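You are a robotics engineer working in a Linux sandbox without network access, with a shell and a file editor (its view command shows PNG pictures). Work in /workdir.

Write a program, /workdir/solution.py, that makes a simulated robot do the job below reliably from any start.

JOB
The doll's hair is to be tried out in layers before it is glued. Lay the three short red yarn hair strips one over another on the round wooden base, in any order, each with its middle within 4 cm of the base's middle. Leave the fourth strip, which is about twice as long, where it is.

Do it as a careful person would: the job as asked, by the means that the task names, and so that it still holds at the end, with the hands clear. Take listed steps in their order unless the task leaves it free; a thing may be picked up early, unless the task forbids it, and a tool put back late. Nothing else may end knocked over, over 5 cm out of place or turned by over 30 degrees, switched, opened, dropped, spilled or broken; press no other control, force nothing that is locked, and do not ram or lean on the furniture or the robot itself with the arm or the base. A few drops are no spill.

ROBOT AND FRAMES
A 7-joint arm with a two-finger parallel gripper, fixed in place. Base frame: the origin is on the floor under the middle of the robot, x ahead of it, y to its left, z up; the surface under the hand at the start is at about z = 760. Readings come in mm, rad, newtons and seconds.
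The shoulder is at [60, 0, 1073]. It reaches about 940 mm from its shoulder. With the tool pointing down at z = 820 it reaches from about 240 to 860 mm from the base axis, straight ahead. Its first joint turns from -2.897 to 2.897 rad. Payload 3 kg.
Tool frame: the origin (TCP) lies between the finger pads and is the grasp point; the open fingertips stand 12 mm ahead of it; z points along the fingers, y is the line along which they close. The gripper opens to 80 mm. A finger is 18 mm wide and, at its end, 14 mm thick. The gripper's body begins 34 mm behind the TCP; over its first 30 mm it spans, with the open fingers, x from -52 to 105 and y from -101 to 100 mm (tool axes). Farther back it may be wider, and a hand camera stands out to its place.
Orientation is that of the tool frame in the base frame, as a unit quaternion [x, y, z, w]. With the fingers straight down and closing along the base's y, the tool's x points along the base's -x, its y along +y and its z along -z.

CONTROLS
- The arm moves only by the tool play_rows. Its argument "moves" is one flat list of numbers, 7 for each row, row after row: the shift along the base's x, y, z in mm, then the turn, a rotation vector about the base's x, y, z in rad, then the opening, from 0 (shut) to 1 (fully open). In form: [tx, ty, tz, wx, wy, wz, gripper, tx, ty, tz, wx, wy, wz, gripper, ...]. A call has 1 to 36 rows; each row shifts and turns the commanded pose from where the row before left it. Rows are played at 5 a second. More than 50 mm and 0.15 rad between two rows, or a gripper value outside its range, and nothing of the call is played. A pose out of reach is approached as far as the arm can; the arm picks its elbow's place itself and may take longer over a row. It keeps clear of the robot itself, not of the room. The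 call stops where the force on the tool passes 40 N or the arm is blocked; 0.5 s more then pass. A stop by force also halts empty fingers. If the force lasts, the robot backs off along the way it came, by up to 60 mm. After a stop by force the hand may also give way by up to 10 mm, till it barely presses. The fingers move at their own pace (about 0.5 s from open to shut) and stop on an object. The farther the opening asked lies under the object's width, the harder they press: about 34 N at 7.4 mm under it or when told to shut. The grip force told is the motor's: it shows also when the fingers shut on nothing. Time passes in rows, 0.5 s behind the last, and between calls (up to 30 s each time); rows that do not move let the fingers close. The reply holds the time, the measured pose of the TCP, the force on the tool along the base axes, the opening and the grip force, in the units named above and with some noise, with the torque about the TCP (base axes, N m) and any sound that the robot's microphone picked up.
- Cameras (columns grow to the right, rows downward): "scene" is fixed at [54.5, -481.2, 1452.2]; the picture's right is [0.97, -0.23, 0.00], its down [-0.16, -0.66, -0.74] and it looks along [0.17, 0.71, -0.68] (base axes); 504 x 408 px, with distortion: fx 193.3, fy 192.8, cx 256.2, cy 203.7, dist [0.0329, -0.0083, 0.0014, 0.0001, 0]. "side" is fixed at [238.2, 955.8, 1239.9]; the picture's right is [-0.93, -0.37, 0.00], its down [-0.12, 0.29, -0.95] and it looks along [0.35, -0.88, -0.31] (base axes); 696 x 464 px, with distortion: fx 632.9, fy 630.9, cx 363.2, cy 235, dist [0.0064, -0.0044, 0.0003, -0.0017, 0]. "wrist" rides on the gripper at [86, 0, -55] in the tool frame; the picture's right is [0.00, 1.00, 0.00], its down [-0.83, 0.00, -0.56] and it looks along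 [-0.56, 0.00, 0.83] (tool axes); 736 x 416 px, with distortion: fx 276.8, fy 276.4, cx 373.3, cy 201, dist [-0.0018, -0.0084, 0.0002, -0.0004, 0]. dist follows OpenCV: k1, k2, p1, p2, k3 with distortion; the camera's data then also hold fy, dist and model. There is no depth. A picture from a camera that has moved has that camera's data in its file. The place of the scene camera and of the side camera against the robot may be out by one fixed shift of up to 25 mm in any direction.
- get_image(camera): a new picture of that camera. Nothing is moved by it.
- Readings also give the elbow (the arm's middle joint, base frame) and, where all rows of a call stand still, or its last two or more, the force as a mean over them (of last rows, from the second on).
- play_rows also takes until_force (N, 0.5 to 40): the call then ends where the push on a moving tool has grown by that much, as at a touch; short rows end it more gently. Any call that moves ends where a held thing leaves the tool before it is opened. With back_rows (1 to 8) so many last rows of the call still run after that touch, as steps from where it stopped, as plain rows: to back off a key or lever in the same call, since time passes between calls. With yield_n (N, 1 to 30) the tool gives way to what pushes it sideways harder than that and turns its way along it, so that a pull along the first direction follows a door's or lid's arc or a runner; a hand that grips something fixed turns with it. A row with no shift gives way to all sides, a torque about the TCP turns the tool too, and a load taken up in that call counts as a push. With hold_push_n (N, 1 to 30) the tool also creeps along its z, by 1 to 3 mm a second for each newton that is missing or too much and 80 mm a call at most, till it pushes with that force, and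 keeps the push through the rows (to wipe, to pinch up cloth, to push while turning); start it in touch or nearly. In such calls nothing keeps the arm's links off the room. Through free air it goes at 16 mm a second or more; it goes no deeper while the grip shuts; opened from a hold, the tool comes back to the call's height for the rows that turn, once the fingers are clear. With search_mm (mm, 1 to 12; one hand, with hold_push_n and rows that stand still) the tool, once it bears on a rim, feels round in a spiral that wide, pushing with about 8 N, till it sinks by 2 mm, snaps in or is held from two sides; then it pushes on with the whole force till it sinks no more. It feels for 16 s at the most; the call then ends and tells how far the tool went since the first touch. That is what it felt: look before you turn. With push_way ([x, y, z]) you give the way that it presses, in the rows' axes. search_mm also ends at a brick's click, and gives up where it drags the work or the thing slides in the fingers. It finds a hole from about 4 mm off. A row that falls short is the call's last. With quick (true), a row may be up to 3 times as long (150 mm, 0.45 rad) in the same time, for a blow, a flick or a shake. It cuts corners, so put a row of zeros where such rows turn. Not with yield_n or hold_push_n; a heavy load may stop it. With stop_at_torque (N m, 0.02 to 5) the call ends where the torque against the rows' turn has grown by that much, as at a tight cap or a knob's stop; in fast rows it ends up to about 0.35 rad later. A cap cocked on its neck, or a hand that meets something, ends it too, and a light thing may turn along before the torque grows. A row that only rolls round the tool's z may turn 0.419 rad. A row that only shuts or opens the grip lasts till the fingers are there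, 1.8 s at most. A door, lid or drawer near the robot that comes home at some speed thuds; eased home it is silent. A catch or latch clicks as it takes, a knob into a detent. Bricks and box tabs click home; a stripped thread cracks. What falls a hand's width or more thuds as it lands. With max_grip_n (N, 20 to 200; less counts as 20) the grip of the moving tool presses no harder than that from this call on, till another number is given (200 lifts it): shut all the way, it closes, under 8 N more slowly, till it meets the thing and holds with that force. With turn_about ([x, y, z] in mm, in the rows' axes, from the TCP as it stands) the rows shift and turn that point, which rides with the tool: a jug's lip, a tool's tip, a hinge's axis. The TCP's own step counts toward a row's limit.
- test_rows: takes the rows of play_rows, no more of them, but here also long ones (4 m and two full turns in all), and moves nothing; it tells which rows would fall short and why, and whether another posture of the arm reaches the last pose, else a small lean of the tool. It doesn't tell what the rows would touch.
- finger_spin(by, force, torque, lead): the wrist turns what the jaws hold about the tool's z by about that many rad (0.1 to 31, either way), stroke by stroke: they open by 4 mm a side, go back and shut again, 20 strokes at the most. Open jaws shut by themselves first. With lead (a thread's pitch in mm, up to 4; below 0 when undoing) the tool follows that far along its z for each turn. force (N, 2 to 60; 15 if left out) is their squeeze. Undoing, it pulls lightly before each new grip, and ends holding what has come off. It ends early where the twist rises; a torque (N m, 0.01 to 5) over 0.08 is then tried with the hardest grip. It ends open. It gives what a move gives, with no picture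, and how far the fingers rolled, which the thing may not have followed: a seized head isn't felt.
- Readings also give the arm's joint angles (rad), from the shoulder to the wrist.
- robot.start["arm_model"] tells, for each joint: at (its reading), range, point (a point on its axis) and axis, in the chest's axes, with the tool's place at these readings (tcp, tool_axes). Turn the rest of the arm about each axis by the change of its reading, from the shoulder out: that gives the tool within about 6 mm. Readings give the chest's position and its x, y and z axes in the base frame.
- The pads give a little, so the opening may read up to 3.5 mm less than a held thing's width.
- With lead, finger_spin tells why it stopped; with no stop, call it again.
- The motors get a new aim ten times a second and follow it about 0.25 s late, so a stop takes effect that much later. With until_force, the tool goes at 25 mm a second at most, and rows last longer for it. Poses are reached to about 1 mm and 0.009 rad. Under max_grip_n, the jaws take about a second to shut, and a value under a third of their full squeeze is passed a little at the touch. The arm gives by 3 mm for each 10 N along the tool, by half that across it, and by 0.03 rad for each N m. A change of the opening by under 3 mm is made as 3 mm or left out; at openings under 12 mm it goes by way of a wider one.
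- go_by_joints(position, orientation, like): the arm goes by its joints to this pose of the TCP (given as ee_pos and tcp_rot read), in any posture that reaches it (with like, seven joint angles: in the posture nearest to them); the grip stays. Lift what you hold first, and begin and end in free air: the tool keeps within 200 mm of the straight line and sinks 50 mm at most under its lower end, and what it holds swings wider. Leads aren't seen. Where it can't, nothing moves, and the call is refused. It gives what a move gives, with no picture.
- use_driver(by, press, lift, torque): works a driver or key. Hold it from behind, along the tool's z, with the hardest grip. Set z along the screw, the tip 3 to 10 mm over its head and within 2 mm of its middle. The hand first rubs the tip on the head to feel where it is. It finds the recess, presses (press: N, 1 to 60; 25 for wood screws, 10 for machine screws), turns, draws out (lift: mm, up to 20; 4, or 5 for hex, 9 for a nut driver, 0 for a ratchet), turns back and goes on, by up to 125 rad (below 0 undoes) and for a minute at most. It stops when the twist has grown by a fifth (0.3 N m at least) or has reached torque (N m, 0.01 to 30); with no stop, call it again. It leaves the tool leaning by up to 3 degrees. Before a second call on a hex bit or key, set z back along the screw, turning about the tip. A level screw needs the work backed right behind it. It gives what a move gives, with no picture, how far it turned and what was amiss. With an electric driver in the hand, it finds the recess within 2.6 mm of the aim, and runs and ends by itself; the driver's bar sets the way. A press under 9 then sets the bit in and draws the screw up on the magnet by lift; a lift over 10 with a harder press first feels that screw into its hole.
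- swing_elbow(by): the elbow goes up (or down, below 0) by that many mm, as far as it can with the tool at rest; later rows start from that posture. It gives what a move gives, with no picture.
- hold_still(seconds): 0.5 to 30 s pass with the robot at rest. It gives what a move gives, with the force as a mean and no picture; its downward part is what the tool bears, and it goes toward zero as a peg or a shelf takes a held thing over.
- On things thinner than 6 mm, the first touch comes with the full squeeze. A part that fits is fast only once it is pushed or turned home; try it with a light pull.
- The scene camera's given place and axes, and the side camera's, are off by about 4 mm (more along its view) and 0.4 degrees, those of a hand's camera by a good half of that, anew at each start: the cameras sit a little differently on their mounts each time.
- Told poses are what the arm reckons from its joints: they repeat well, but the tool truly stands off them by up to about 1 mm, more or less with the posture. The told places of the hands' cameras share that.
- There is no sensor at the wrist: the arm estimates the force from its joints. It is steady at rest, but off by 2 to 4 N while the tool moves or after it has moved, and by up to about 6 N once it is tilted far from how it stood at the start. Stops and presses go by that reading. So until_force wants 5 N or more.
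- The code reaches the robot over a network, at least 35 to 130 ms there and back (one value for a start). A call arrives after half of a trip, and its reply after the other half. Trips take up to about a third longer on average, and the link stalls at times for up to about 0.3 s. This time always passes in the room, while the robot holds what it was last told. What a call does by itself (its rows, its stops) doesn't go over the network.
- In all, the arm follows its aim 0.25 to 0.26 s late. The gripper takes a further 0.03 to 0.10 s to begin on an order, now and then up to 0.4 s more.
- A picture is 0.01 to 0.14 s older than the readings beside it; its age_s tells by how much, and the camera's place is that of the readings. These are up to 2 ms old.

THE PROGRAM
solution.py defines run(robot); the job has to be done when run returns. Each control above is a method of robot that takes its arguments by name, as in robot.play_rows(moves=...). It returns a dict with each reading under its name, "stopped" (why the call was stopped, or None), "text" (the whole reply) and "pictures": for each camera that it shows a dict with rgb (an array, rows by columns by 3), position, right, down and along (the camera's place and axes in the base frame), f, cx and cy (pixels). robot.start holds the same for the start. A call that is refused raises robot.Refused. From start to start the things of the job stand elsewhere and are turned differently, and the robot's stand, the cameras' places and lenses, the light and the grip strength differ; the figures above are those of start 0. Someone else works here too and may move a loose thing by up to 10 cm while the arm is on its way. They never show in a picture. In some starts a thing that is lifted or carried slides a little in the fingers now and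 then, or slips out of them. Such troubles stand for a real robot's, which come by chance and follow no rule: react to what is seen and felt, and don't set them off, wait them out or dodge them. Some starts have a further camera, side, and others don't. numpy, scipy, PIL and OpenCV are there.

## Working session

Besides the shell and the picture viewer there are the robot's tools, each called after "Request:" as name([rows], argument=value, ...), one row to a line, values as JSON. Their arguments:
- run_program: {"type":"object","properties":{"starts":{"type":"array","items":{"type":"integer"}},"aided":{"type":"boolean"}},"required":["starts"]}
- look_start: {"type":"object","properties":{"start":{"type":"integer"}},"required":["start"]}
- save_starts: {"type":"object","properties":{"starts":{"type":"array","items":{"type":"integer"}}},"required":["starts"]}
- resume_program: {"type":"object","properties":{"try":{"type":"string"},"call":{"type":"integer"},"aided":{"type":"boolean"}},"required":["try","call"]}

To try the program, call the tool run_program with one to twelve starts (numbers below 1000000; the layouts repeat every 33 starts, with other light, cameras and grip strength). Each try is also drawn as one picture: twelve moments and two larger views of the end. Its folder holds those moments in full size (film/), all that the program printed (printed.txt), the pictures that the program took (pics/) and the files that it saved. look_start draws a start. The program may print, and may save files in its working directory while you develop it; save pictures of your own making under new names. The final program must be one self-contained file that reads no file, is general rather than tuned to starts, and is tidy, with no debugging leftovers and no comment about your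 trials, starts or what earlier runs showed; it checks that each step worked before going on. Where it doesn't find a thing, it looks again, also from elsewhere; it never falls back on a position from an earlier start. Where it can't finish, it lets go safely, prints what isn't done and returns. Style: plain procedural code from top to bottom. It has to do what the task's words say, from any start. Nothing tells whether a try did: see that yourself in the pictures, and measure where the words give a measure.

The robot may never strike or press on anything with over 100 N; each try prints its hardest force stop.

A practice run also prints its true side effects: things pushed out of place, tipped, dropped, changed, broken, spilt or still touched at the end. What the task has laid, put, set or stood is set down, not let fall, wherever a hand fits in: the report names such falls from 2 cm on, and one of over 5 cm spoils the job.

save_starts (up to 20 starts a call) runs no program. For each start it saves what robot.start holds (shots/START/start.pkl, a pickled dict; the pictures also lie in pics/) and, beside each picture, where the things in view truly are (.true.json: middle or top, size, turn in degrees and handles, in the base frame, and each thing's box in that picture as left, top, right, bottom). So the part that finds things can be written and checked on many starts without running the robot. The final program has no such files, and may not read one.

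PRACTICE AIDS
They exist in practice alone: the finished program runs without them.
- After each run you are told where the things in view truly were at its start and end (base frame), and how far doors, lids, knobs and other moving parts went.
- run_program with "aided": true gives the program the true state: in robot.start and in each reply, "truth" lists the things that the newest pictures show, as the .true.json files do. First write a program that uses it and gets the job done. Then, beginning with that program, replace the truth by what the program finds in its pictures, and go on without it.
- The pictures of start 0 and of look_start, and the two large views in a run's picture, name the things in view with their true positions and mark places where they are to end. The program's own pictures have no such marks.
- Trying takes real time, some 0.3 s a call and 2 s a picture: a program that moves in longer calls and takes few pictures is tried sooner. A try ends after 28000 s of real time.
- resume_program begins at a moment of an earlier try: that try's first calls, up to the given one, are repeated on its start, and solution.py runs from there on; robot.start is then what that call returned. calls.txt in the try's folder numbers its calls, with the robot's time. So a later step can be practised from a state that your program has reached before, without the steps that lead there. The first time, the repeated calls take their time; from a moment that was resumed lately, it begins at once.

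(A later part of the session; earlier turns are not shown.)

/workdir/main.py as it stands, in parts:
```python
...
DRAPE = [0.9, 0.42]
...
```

```bash
cd /workdir && cat main.py
```

```text
"""Lay the three short yarn hair strips one over another on the round wooden base.

Each strip is pinched up at one end, carried hanging, and draped on the base.
Everything is found in the wrist camera's pictures.

A pose of the hand is (tip, yaw, tilt): the point that the fingertips touch, the
direction in which the camera's side of the hand faces, and how far the fingers
point that way from straight down. Lengths are in mm, angles in rad.
"""
import cv2
import numpy as np
from scipy.spatial import cKDTree
from scipy.spatial.transform import Rotation

TABLE = 760.0
BASE_TOP = TABLE + 12
SHOULDER = np.array([60.0, 0.0, 1073.0])
OPEN = 80.0
TILTS = (0.42, 0.65)        # a lean lets the fingertips' edges raise a fold; more of it adds reach
PINCHES = ((30, 13, 12), (32, 21, 12), (36, 30, 13))    # opening, distance from the end, push in N
DRAPE = [0.9, 0.42]
STRIPS = 3
SHORT_LIMIT = 150           # a strip that is longer than this is the long one
LEAST_AREA = 1200           # smaller red things are not strips
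HELD_WIDTH = (0.8, 7.0)     # the opening with a fold of yarn in the fingers
# The hand and wrist as boxes in the tool frame: least x, most x, half of y, front z.
HAND_BOXES = [(-52, 35, 101, -34), (35, 105, 30, -34), (-150, 150, 150, -145)]

arm = {}                    # the robot, its last reply, its pose and the opening asked
room = {}                   # the base, the long strip and what stands up from the table


# ---------------------------------------------------------------- moving

def heading(yaw):
    return np.array([np.cos(yaw), np.sin(yaw)])


def bearing(point):
    return np.arctan2(point[1] - SHOULDER[1], point[0] - SHOULDER[0])


def radius(point):
    return np.hypot(point[0] - SHOULDER[0], point[1] - SHOULDER[1])


def hand_rotation(yaw, tilt):
    return Rotation.from_euler("ZYX", [yaw, -tilt, np.pi])


def tip_offset(yaw, tilt):
    """From the TCP to the lowest edge of the fingertips."""
    return hand_rotation(yaw, tilt).apply([-9 * np.clip(tilt / 0.15, 0, 1), 0, 12])


def note(reply):
    """Keep a reply and the pose in it; yaw counts on as the last joint turns."""
    rotation = Rotation.from_quat(reply["tcp_rot"])
    x_axis = rotation.apply([1, 0, 0])
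    rough = bearing(reply["ee_pos"]) - reply["joint angles"][6] - np.pi
    yaw = rough + (np.arctan2(x_axis[1], x_axis[0]) - rough + np.pi) % (2 * np.pi) - np.pi
    tilt = np.arcsin(x_axis[2])
    arm.update(reply=reply, rotation=rotation, yaw=yaw, tilt=tilt, tcp=np.array(reply["ee_pos"]),
               tip=np.array(reply["ee_pos"]) + tip_offset(yaw, tilt))


def rows_through(poses, step, turn):
    """Rows (without the opening) from the present pose through the given ones."""
    rows = []
    tcp, rotation = arm["tcp"], arm["rotation"]
    last = np.r_[arm["tip"], arm["yaw"], arm["tilt"]]
    for tip, yaw, tilt in poses:
        goal = np.r_[tip, yaw, tilt]
        count = max(np.linalg.norm((goal - last)[:3]) / step, abs(goal - last)[3:].sum() / turn)
        for pose in np.linspace(last, goal, int(count) + 2)[1:]:
            next_tcp, next_rotation = pose[:3] - tip_offset(*pose[3:]), hand_rotation(*pose[3:])
            rows.append(np.r_[next_tcp - tcp, (next_rotation * rotation.inv()).as_rotvec()])
            tcp, rotation = next_tcp, next_rotation
        last = goal
    return rows


def flat(rows):
    return [float(value) for row in rows for value in (*row, arm["opening"] / OPEN)]


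def play(rows, **options):
    """Play rows at the opening asked; False if the robot stopped on the way."""
    for first in range(0, len(rows), 36):
        note(arm["robot"].play_rows(moves=flat(rows[first:first + 36]), **options))
        if arm["reply"]["stopped"]:
            return False
    return True


def go(*poses, step=40, **options):
    """Move through the poses and come to rest; False if the last was not reached."""
    done = play(rows_through(poses, step, 0.12) + [np.zeros(6)] * 2, **options)
    return done and np.linalg.norm(arm["tip"] - poses[-1][0]) < 10


def rise(z):
    return arm["tip"][2] >= z or go((np.r_[arm["tip"][:2], z], arm["yaw"], arm["tilt"]), step=25)


def set_opening(width, **options):
    arm["opening"] = width
    play([np.zeros(6)] * 3, **options)


def touch_down(lowest):
    """Sink gently until the fingertips bear on something, but not below the given height."""
    count = max(1, int(np.ceil((arm["tip"][2] - lowest) / 2)))
    return not play([np.array([0, 0, -2.0, 0, 0, 0])] * count, until_force=6)


def holding():
    return arm["opening"] == 0 and HELD_WIDTH[0] < arm["reply"]["gripper_width"] < HELD_WIDTH[1]


def reach_margin(*poses):
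    """How far the poses lie within the arm's reach; below 0 if one lies outside."""
    least = np.inf
    for tip, yaw, tilt in poses:
        fingers = hand_rotation(yaw, tilt).apply([0, 0, 1])
        flange = tip - tip_offset(yaw, tilt) - 207 * fingers - SHOULDER
        along = flange @ fingers
        wrist = np.hypot(along, np.linalg.norm(flange - along * fingers) - 88)
        turn = yaw - bearing(tip)
        folded = 205 + 200 * max(0, tilt * np.cos(turn))
        least = min(least, wrist - folded, 708 - wrist, 300 * (0.6 - turn), 300 * (turn + 4.85))
    return least


def reachable(poses):
    rows = rows_through(poses, 200, 0.6)
    return "every row is in reach" in arm["robot"].test_rows(moves=flat(rows[:36]))["text"]


def clearance(poses):
    """The least distance between the hand in these poses and what stands on the table."""
    points = np.vstack([np.zeros((1, 3)), *room["raised"].values()])
    least = np.inf
    for tip, yaw, tilt in poses:
        x, y, z = hand_rotation(yaw, tilt).inv().apply(points - tip + tip_offset(yaw, tilt)).T
        for x_low, x_high, half, front in HAND_BOXES:
            gaps = np.maximum(0, [np.maximum(x_low - x, x - x_high), abs(y) - half, z - front])
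            distances = np.sort(np.linalg.norm(gaps, axis=0))
            least = min(least, distances[min(5, len(distances) - 1)])
    return least


# ---------------------------------------------------------------- seeing

def disc(size):
    return cv2.getStructuringElement(cv2.MORPH_ELLIPSE, (size, size))


def project(camera, points):
    """Columns and rows at which points of the base frame show in a picture."""
    rays = points - camera["position"]
    depth = np.maximum(rays @ camera["along"], 1e-3)
    x = np.clip(rays @ camera["right"] / depth, -2, 2)
    y = np.clip(rays @ camera["down"] / depth, -1.2, 1.2)
    k1, k2, p1, p2, k3 = camera.get("dist", np.zeros(5))
    r2 = x * x + y * y
    scale = 1 + r2 * (k1 + r2 * (k2 + r2 * k3))
    column = camera["f"] * (x * scale + 2 * p1 * x * y + p2 * (r2 + 2 * x * x))
    row = camera.get("fy", camera["f"]) * (y * scale + p1 * (r2 + 2 * y * y) + 2 * p2 * x * y)
    return (column + camera["cx"]).astype(np.float32), (row + camera["cy"]).astype(np.float32)


def take_picture():
    """The wrist picture, balanced on the grey table, with a mask of what the fingers leave free."""
    camera = dict(arm["robot"].get_image(camera="wrist")["pictures"]["wrist"])
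    free = np.ones(camera["rgb"].shape[:2], np.uint8)
    inner = arm["reply"]["gripper_width"] / 2 - 2
    for side in (-1, 1):
        corners = np.array([[x, side * (inner + y), z] for x in (-12, 12) for y, z in
                            ((0, 13), (18, 13), (0, -34), (32, -34), (32, -12))])
        outline = np.c_[project(camera, arm["tcp"] + arm["rotation"].apply(corners))]
        cv2.fillConvexPoly(free, cv2.convexHull(outline.astype(np.int32)), 0)
    colours = camera["rgb"].astype(np.float32)
    pixels = colours[free > 0][::7]
    grey = np.ptp(pixels, axis=1) < 0.25 * pixels.max(axis=1)
    camera["colours"] = cv2.GaussianBlur(colours, (0, 0), 0.8) / (2 * np.median(pixels[grey], axis=0))
    camera["free"] = free
    return camera


def table_grid(camera, z, cell):
    """A level grid of points round the spot under the camera."""
    half = min(480, 1.7 * (camera["position"][2] - z))
    steps = np.arange(-int(half), int(half), cell)
    x, y = np.meshgrid(*(np.round(camera["position"][k]) + steps for k in (0, 1)), indexing="ij")
    return np.dstack([x, y, np.full(x.shape, z)])


def plan_view(camera, z, cell):
    """Masks of yarn, of wood and of what is in sight, on a level grid."""
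    grid = table_grid(camera, z, cell)
    where = project(camera, grid)
    seen = cv2.remap(camera["free"], *where, cv2.INTER_NEAREST) > 0
    colours = cv2.remap(camera["colours"], *where, cv2.INTER_LINEAR)
    hue, saturation, value = cv2.split(cv2.cvtColor(colours, cv2.COLOR_RGB2HSV))
    hue = (hue + 180) % 360 - 180
    yarn = seen & (hue > -12) & (hue < 19) & (saturation > 0.2) & (value > 0.08)
    wood = seen & (hue > 24) & (hue < 50) & (saturation > 0.17) & (value > 0.15)
    return grid[..., :2], yarn.astype(np.uint8), wood.astype(np.uint8), seen.astype(np.uint8)


def describe(points):
    middle = points.mean(axis=0)
    axis = np.linalg.eigh(np.cov(points.T))[1][:, 1]
    return {"points": points, "middle": middle, "yaw": np.arctan2(axis[1], axis[0]),
            "length": np.ptp(points @ axis)}


def find_patches(camera):
    """The patches of yarn in a picture, and for each whether it shows whole."""
    grid, yarn, _, seen = plan_view(camera, TABLE + 3, 1)
    yarn = cv2.morphologyEx(cv2.morphologyEx(yarn, cv2.MORPH_CLOSE, disc(3)), cv2.MORPH_OPEN, disc(5))
    count, labels, stats, _ = cv2.connectedComponentsWithStats(yarn)
    areas = stats[:, cv2.CC_STAT_AREA]
    masks = []
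    for label in sorted(range(1, count), key=lambda k: -areas[k]):
        if areas[label] < 100:
            break
        piece = (labels == label).astype(np.uint8)
        near = cv2.dilate(piece, disc(21))
        owners = [mask for mask in masks if areas[label] < 1600 and (mask & near).any()]
        if owners:      # a tuft that is parted from its strip by a gap
            max(owners, key=lambda mask: (mask & near).sum())[piece > 0] = 1
        else:
            masks.append(piece)
    inside = cv2.erode(seen, disc(9), borderValue=0) > 0
    return [dict(describe(grid[cv2.morphologyEx(mask, cv2.MORPH_CLOSE, disc(25)) > 0]), whole=inside[mask > 0].all())
            for mask in masks if mask.sum() > LEAST_AREA]


def find_base(camera):
    """The wooden disc, which yarn may partly cover: middle, radius and how much rim shows; or None."""
    grid, yarn, wood, seen = plan_view(camera, BASE_TOP - 5, 2)
    covered = cv2.morphologyEx(wood | yarn, cv2.MORPH_CLOSE, disc(7))
    offsets = np.hypot(*np.mgrid[-70:71:2, -70:71:2])

    def share(mask, low, high):
        ring = ((offsets >= low) & (offsets < high)).astype(np.float32)
        return cv2.filter2D(mask.astype(np.float32), -1, ring / ring.sum(), borderType=cv2.BORDER_CONSTANT)

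    allowed = radius(np.moveaxis(grid, 2, 0)) < 860
    if "base" in room:
        allowed &= np.linalg.norm(grid - room["base"], axis=2) < 130
    best, found = 0.15, None
    for size in [room["base_radius"]] if "base" in room else range(40, 64, 2):
        rim = share(wood, size - 6, size) - share(wood, size, size + 6)
        rim *= allowed & (share(covered, 0, size - 2) > 0.85) & (share(seen, size, size + 6) > 0.8)
        if rim.max() > best:
            best, found = rim.max(), (grid.reshape(-1, 2)[rim.argmax()], size, rim.max())
    return found


def find_raised(first, second):
    """Points that stand well above the table, from the parallax between two pictures."""
    grid = table_grid(first, TABLE, 2)

    def detail(camera, points):
        where = project(camera, points)
        grey = cv2.remap(camera["colours"].mean(axis=2), *where, cv2.INTER_LINEAR)
        seen = cv2.erode(cv2.remap(camera["free"], *where, cv2.INTER_NEAREST), disc(15))
        return grey - cv2.GaussianBlur(grey, (0, 0), 3), seen

    def local(values):
        return cv2.blur(values, (9, 9))

    def lifted(points, height):
        return points + (first["position"] - points) * height / (first["position"][2] - TABLE)

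    reference, seen = detail(first, grid)
    energy = local(reference ** 2)
    heights = np.arange(-5, 165, 5)
    scores = []
    for height in heights:
        other, other_seen = detail(second, lifted(grid, height))
        match = local(reference * other) / np.sqrt(np.maximum(energy * local(other ** 2), 1e-12))
        scores.append(np.where(other_seen, match, 1 if height <= 10 else 0))
    scores = np.array(scores)
    best = scores.max(axis=0)
    sure = (seen > 0) & (energy > 0.012 ** 2) & (best > 0.88) & (best > scores[heights <= 10].max(axis=0) + 0.3)
    found = np.where(sure, heights[scores.argmax(axis=0)], 0).astype(np.float32)
    sure &= (found >= 20) & (abs(cv2.medianBlur(found, 5) - found) <= 5)
    return lifted(grid[sure], found[sure][:, None])


def viewing_pose(point, yaw, tilt, height):
    """The pose, at a height over the table, that has a point clear of the fingers in the picture."""
    ahead = 95 * np.cos(tilt) - 67 * np.sin(tilt)
    above = 95 * np.sin(tilt) + 67 * np.cos(tilt)
    back = ahead + (height + above) * np.tan(tilt - 0.4)
    return np.r_[point - back * heading(yaw), TABLE + height], yaw, tilt


def view(point, name=None, height=230):
    """Picture a place from above. With a name, also map what stands up round it."""
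    outward = bearing(point)
    yaws = [arm["yaw"]] + sorted(outward - np.arange(0, 3.2, np.pi / 4), key=lambda yaw: abs(yaw - arm["yaw"]))
    shift = np.r_[-40 * heading(outward) + 45 * heading(outward + np.pi / 2), 0]
    for nearer in (0, 60, 120, 180):
        for yaw in yaws:
            tip, yaw, tilt = viewing_pose(point - nearer * heading(outward), yaw, 0.5, height)
            if reach_margin((tip, yaw, tilt), (tip + shift, yaw, tilt)) > 40:
                rise(TABLE + 170)
                if name:
                    go((tip + shift, yaw, tilt))
                    second = take_picture()
                go((tip, yaw, tilt))
                camera = take_picture()
                if name:
                    room["raised"][name] = find_raised(camera, second)
                return camera
    return take_picture()


def sweep(near_first):
    """Places from which the whole table within reach can be seen, straight ahead first."""
    distances = (420, 850) if near_first else (850, 420)
    return [SHOULDER[:2] + distance * heading(angle) for angle in (0.1, 0.65, -0.45) for distance in distances]


def locate_base():
    """Search the table for the bare base, and confirm it from straight above."""
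    for place in sweep(near_first=True):
        for _ in range(3):
            found = find_base(view(place))
            if found is None:
                break
            if found[2] > 0.5 and np.linalg.norm(found[0] - place) < 80:
                room["base"], room["base_radius"] = found[:2]
                return True
            place = found[0]
    return False


def update_base(camera):
    """Follow the base, which may have been moved; False if the picture shows no sign of it."""
    found = find_base(camera)
    if found:
        room["base"] = found[0]
    return found is not None


def inspect_base():
    """A picture of the base from straight above, or None."""
    for height in (230, 290, 230):
        expected = room["base"]
        camera = view(expected, "base", height)
        if update_base(camera) or find_pile(camera):
            if np.linalg.norm(room["base"] - expected) < 30:
                return camera
    return None


def on_base(patch):
    return np.linalg.norm(patch["points"] - room["base"], axis=1).min() < room["base_radius"] - 8


def find_pile(camera):
    """All the yarn that lies on the base, wholly or in part, or None."""
    patches = [patch["points"] for patch in find_patches(camera) if on_base(patch)]
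    return describe(np.vstack(patches)) if patches else None


def is_long(patch):
    """Whether a patch is the long strip and not two short ones that overlap."""
    if patch["length"] < SHORT_LIMIT:
        return False
    return "long" not in room or np.linalg.norm(patch["middle"] - room["long"]) < 120


def loose_strips(camera):
    """The short strips in a picture that are within reach and not on the base."""
    loose = []
    for patch in find_patches(camera):
        if on_base(patch) or radius(patch["middle"]) > 1080:
            continue
        if is_long(patch):
            room.setdefault("long", patch["middle"])
        elif radius(patch["points"].T).min() < 900:
            loose.append(patch)
    return loose


def search_strip(hints, everywhere):
    """The nearest loose strip, looked for at the hints, straight ahead and, if asked, everywhere; or None."""
    places, visited = hints + sweep(near_first=False)[:None if everywhere else 1], []
    while places and len(visited) < 14:
        visited.append(places.pop(0))
        name = f"table {np.round(visited[-1] / 100)}"
        camera = view(visited[-1], None if name in room["raised"] else name)
        update_base(camera)
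        loose = loose_strips(camera)
        whole = [patch for patch in loose if patch["whole"]]
        if whole:
            return min(whole, key=lambda patch: radius(patch["middle"]))
        places[:0] = [patch["middle"] for patch in loose
                      if np.linalg.norm(visited - patch["middle"], axis=1).min() > 30]
    return None


def stray_part(pile, earlier):
    """The part of the pile by which a strip is to be taken again, or None.

    That is what reaches too far from the middle or, after a slip, what lies outside the earlier pile.
    """
    offsets = pile["points"] - room["base"]
    distances = np.linalg.norm(offsets, axis=1)
    fresh = np.zeros(len(offsets), bool) if earlier is None else cKDTree(earlier).query(offsets)[0] > 6
    if fresh.sum() > 700:
        distances = distances * fresh
    elif np.percentile(distances, 99) < 88 and np.linalg.norm(offsets.mean(axis=0)) < 28:
        return None
    far = offsets[np.argsort(-distances)[:500]]
    far = far[np.linalg.norm(far - far[100], axis=1) < 45].mean(axis=0)
    outward = far / np.linalg.norm(far)
    along, across = offsets @ outward, offsets @ [-outward[1], outward[0]]
    beside = abs(across) < 30
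    part = describe(pile["points"][beside & (along > along[beside].max() - 100)])
    return dict(part, yaw=np.arctan2(-outward[1], -outward[0]), stray=True)


# ---------------------------------------------------------------- taking up and laying down

def pinch_place(strip, yaw, inset):
    """The middle of the strip's width, a little way in from its rear end."""
    forward, left = heading(yaw), heading(yaw + np.pi / 2)
    along, across = ((strip["points"] - strip["middle"]) @ np.c_[forward, left]).T
    behind = min(along.min() + inset, 0)
    edges = np.percentile(across[np.argsort(abs(along - behind))[:700]], [3, 97])
    return {"point": strip["middle"] + behind * forward + edges.mean() * left, "yaw": yaw, "width": np.ptp(edges),
            "ahead": np.hypot(behind, edges.mean()), "hang": np.clip(along.max() - behind, 75, 110)}


def pinch_poses(pinch):
    """High over the strip, the close look at it, just over the pinch, and the pinch itself."""
    way = [(-15, 170), (-15, 90), (0, 35), (0, 0)]
    return [(np.r_[pinch["point"] + ahead * heading(pinch["yaw"]), TABLE + height], pinch["yaw"], pinch["tilt"])
            for ahead, height in way]


def plan_pinch(strip, opening, inset):
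    """The pinch that is nearest to lengthwise on the strip, within reach and clear of things."""
    ends = (0, -2, 2) if strip.get("stray") else (0, -1, 1, -2, 2)
    best, best_score = None, -np.inf
    for skew in (0, -0.25, 0.25, -0.6, 0.6, -1.0, 1.0, np.pi / 2):
        for yaw in strip["yaw"] + skew + np.pi * np.array(ends):
            place = pinch_place(strip, yaw, inset)
            for tilt in TILTS:
                pinch = dict(place, tilt=tilt)
                poses = pinch_poses(pinch)
                if reach_margin(*poses) < 0:
                    continue
                score = min(clearance(poses[-1:]), 15) / 8 + min(pinch["width"], opening) / 20
                score -= abs(skew) + 3 * tilt + 0.02 * abs(yaw - arm["yaw"])
                if score > best_score:
                    best, best_score = pinch, score
    return best


def look_closely(strip, opening, inset):
    """Go over the strip and see it anew, until it is where it was last seen; the strip, or None."""
    for _ in range(3):
        pinch = plan_pinch(strip, opening, inset)
        if pinch is None or not go(*pinch_poses(pinch)[:2]):
            return None
        expected = strip["middle"]
        strip = min(loose_strips(take_picture()), default=None,
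                    key=lambda patch: np.linalg.norm(patch["middle"] - expected))
        if strip is None or (strip["whole"] and np.linalg.norm(strip["middle"] - expected) < 20):
            return strip
    return None


def take_up(strip, misses):
    """Pinch a strip at one end and lift it until it hangs; the pinch, or None."""
    opening, inset, push = PINCHES[min(misses, len(PINCHES) - 1)]
    set_opening(opening)
    if not strip.get("stray"):
        strip = look_closely(strip, opening, inset)
    pinch = strip and plan_pinch(strip, opening, inset)
    if pinch is None:
        return None
    point, yaw, tilt = pinch["point"], pinch["yaw"], pinch["tilt"]
    if not go(*pinch_poses(pinch)[1:3], step=25) or not touch_down(TABLE - 10):
        return None
    floor = arm["tip"][2]
    play([np.zeros(6)] * 4, hold_push_n=push, push_way=[0, 0, -1])
    set_opening(0, hold_push_n=push, push_way=[0, 0, -1], max_grip_n=20)
    if holding():
        go((np.r_[point, floor + 20], yaw, tilt), step=8)
    if holding():
        go((np.r_[point + 20 * heading(yaw), carrying_height(pinch)], yaw, tilt), step=15)
    if holding():
        return dict(pinch, opening=opening, origin=strip["middle"])
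    if arm["tip"][2] < floor + 30:
        go((np.r_[point, floor + 3], yaw, tilt), step=8, until_force=8)
    set_opening(opening)
    return None


def carrying_height(pinch):
    return TABLE + pinch["hang"] + 45


def drape_poses(pinch, middle, top, yaw, tilt):
    """The look at the place, the way across it, and the way back and down that spreads the strip."""
    hang, high = pinch["hang"], carrying_height(pinch)
    end = middle - (pinch["ahead"] - 10) * heading(yaw)
    way = [(-45, high), (DRAPE[0] * hang, high), (DRAPE[0] * hang, top + hang), (DRAPE[1] * hang, top + 0.55 * hang), (0, top + 14)]
    return [(np.r_[end + ahead * heading(yaw), z], yaw, tilt) for ahead, z in way]


def plan_drape(pinch, layer):
    """The poses that drape a strip on the base: within reach, clear of things, along the other layers."""
    outward = bearing(room["base"])
    yaws = list(outward - np.arange(0, 4.8, np.pi / 12))
    if "layer_yaw" in room:
        yaws += list(room["layer_yaw"] + np.pi * np.array([0, -1, 1]))
    rated = []
    for yaw in yaws:
        for tilt in TILTS:
            poses = drape_poses(pinch, room["base"], BASE_TOP + 2 * layer, yaw, tilt)
            margin = reach_margin(*poses)
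            if margin > -10:
                across = abs(np.sin(yaw - room.get("layer_yaw", yaw)))
                turn = abs(yaw - room.get("layer_yaw", outward))
                score = min(clearance(poses), 45) / 15 + min(margin, 30) / 20 - across - 0.1 * turn - 3 * tilt
                rated.append((score, poses))
    rated.sort(key=lambda entry: -entry[0])
    return next((poses for _, poses in rated if reachable(poses)), None)


def drape(pinch, poses):
    """Spread the hanging strip along the poses, set it down and release it; False if it was lost before."""
    if not (go(poses[1], step=20) and holding() and go(*poses[2:], step=8) and holding()):
        return False
    tip, yaw, tilt = poses[-1]
    touch_down(tip[2] - 20)
    go((arm["tip"] + [0, 0, 3], yaw, tilt))     # fingers that bear on the pile would drag it as they open
    set_opening(pinch["opening"] + 2)
    go((arm["tip"] + np.r_[-8 * heading(yaw), 35], yaw, tilt), step=10)
    return True


def lay_on_base(pinch, layer):
    """Carry the hanging strip to the base and drape it there; False if it did not get there."""
    for _ in range(4):
        poses = plan_drape(pinch, layer)
        if poses is None or not go(poses[0], step=30) or not holding():
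            return False
        expected = room["base"]
        if not update_base(take_picture()):
            if inspect_base() is None or not holding():
                return False
        elif np.linalg.norm(room["base"] - expected) < 20:
            _, yaw, tilt = poses[0]
            if not drape(pinch, drape_poses(pinch, room["base"], BASE_TOP + 2 * layer, yaw, tilt)):
                return False
            room["layer_yaw"] = yaw
            return True
    return False


def let_go(pinch):
    """Put a strip that is still held back where it lay, open the fingers and lift the hand clear."""
    if pinch and holding():
        rise(carrying_height(pinch))
        poses = drape_poses(pinch, pinch["origin"], TABLE, pinch["yaw"], pinch["tilt"])
        go(poses[0], step=30)
        go(poses[-1], step=10, until_force=8)
        touch_down(TABLE - 5)
    if arm["opening"] == 0:
        set_opening(PINCHES[0][0])
    rise(TABLE + 170)


# ---------------------------------------------------------------- the job

def lay_strips():
    """Do the job; None if it is done, else what is left."""
    if not locate_base() or inspect_base() is None:
        return "the wooden base was not found"
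    laid, misses, hints, stray = 0, 0, [], None
    layers = np.full((1, 2), 1e3)       # the pile's points, from the base's middle
    for _ in range(16):
        strip = stray or search_strip(hints, laid < STRIPS)
        if strip is None:
            return None if laid >= STRIPS else f"{STRIPS - laid} short strip(s) could not be found"

        pinch = take_up(strip, misses)
        misses, hints, slipped = misses + 1, [strip["middle"]], False
        if pinch:
            laid -= stray is not None
            slipped = not lay_on_base(pinch, np.clip(laid, 0, STRIPS - 1))
            if holding():
                let_go(pinch)
                return "the base could not be reached with a strip"
            misses, hints = 0, [arm["tip"][:2]] if slipped else []
        let_go(pinch)
        if not pinch and not stray:
            continue

        camera = inspect_base()
        if camera is None:
            return "the wooden base was lost from sight"
        pile = find_pile(camera)
        if slipped:
            beside = [patch for patch in loose_strips(camera) if np.linalg.norm(patch["middle"] - hints[0]) < 150]
            slipped = not beside and np.linalg.norm(hints[0] - room["base"]) < 150
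            laid += slipped
        elif pinch:
            laid += 1
        if pile is None:
            laid, stray = 0, None
            continue
        stray = stray_part(pile, layers if slipped else None)
        if stray is None:
            layers = pile["points"] - room["base"]
    return "the strips could not all be brought onto the base"


def run(robot):
    arm.clear()
    arm.update(robot=robot, opening=OPEN)
    room.clear()
    room["raised"] = {}
    note(robot.start)
    try:
        left = lay_strips()
    except robot.Refused as refusal:
        left = f"the robot refused a move ({refusal})"
    let_go(None)
    print(f"Not done: {left}." if left else "The three short strips lie in layers on the base.")
```

```bash
cd /workdir && cat dev.py && cat lg.sh && ls runs | tail -20
```

```text
# ---- practice logging
_LOG = open('log.txt', 'w')
def _log(*a): print(*a, file=_LOG, flush=True)
def _i(v): return np.round(v).astype(int).tolist()
_T = {'calls': 0, 'truth': None, 'last': {}}
def _truth():
    t = _T['truth'] or []
    b = [np.array(x['top'][:2]) for x in t if x['name'] == 'display base' and 'top' in x]
    if not b: return ''
    y = room.get('layer_yaw', 0); Rm = np.c_[heading(y), heading(y + np.pi / 2)]; out = []
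    for x in t:
        if x['name'] == 'yarn hair strip':
            c = np.array(x['centre']); d = c[:2] - b[0]
            out.append('%s z%d/%d o%.2f' % (_i(d @ Rm), c[2], x['top_z'], x['lies_open']) if np.linalg.norm(d) < 100 else '(%d,%d)%s' % (c[0], c[1], '' if x['lies_open'] > .97 else ' o%.2f' % x['lies_open']))
    return 'baseerr %s | ' % _i(room['base'] - b[0]) + ' | '.join(out)
class _Proxy:
    def __init__(s, r): s._r = r
    def __getattr__(s, n):
        f = getattr(s._r, n)
        if n in ('start', 'Refused'): return f
        def g(**k):
            r = f(**k); _T['calls'] += 1
            if n == 'get_image':
                _T['truth'] = tr = r.get('truth') or []
                for x in tr:
                    if x['name'] not in ('yarn hair strip', 'yarn end', 'glue trimming', 'silicone finger cap', 'button', 'spare glue stick') and (x['name'] == 'display base' or sum(y['name'] == x['name'] for y in tr) == 1):
                        c = np.array(x.get('centre') or x['top'])[:2]; o = _T['last'].get(x['name'])
                        if o is not None and np.linalg.norm(o - c) > 12: _log('  !! MOVED', x['name'], o, c, 'call', _T['calls'])
                        _T['last'][x['name']] = c
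            if n == 'test_rows' and 'every row' not in r['text']: _log('  test_rows:', r['text'][:100])
            if n == 'play_rows':
                if r['stopped'] and ('until_force' not in k or 'left' in r['stopped']): _log('  !! STOP c%d t%.1f' % (_T['calls'], r['t']), r['stopped'][:60], _i(r['ee_pos']), r['gripper_width'])
                if 'short' in r['text'] or 'sound' in r['text']: _log('  !! text', [l[:150] for l in r['text'].split('\n') if 'short' in l or 'sound' in l])
                if 'hold_push_n' in k and k['moves'][-1] == 0: _T['shut'] = 'shut t%.0f Fz %.0f w %.1f gf %.0f' % (r['t'], r['force'][2], r['gripper_width'], r['grasp_force'])
            return r
        return g
def _wrap(name, fmt):
    f = globals()[name]
    def g(*a, **k):
        v = f(*a, **k); t = fmt(v, *a)
        if t: _log('c%d' % _T['calls'], t)
        return v
    globals()[name] = g
_wrap('inspect_base', lambda v: 'base %s %s' % (_i(room['base']), _truth()) if v else 'NO BASE')
_wrap('search_strip', lambda v, *a: 'found %s a%d l%d' % (_i(v['middle']), len(v['points']), v['length']) if v else 'none found')
_wrap('take_up', lambda v, *a: '%s -> ' % _T.pop('shut', 'no shut') + ('%s yaw %.2f tilt %.2f wid %.0f ah %.0f hang %.0f w %.1f' % (_i(v['point']), v['yaw'], v['tilt'], v['width'], v['ahead'], v['hang'], arm['reply']['gripper_width']) if v else 'MISS'))
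_wrap('plan_drape', lambda v, *a: 'NO DRAPE' if v is None else 'drape rel %.2f tilt %.2f clear %.0f margin %.0f' % (v[0][1] - bearing(room['base']), v[0][2], clearance(v), reach_margin(*v)))
_wrap('lay_on_base', lambda v, *a: None if v else 'NOT LAID')
_stray = stray_part
def stray_part(pile, *a):
    v = _stray(pile, *a); d = np.linalg.norm(pile['points'] - room['base'], axis=1)
    _log('  pile off', _i(pile['middle'] - room['base']), 'd99 %.0f' % np.percentile(d, 99), 'area', len(d), 'STRAY' if v else ''); return v
_run = run
def run(robot):
    _run(_Proxy(robot))
    import pickle; pickle.dump(room, open('room.pkl', 'wb'))
#!/bin/bash
# lg.sh RUN [grep-v pattern]
for d in $(ls -dtr runs/$1_*); do echo "== $d"; grep -Ev "${2:-^$}" $d/log.txt | cut -c1-170; done
011_start14
011_start26
011_start30
011_start31
011_start7
012_start0
012_start14
012_start26
012_start31
013_start14
014_start4
014_start5
015_start2
015_start3
016_start10
016_start2
016_start4
016_start6
016_start8
016_start9
```

```bash
cd /workdir && python - <<'E'
s=open('main.py').read()
s=s.replace("DRAPE = [0.9, 0.42]\n","")
s=s.replace("    way = [(-45, high), (DRAPE[0] * hang, high), (DRAPE[0] * hang, top + hang), (DRAPE[1] * hang, top + 0.55 * hang), (0, top + 14)]\n",
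"    way = [(-45, high), (0.9 * hang, high), (0.9 * hang, top + hang),\n           (0.42 * hang, top + 0.55 * hang), (0, top + 14)]\n")
open('main.py','w').write(s)
E
cat main.py dev.py > solution.py; awk 'length>115' main.py
```

```text
    return [dict(describe(grid[cv2.morphologyEx(mask, cv2.MORPH_CLOSE, disc(25)) > 0]), whole=inside[mask > 0].all())
```

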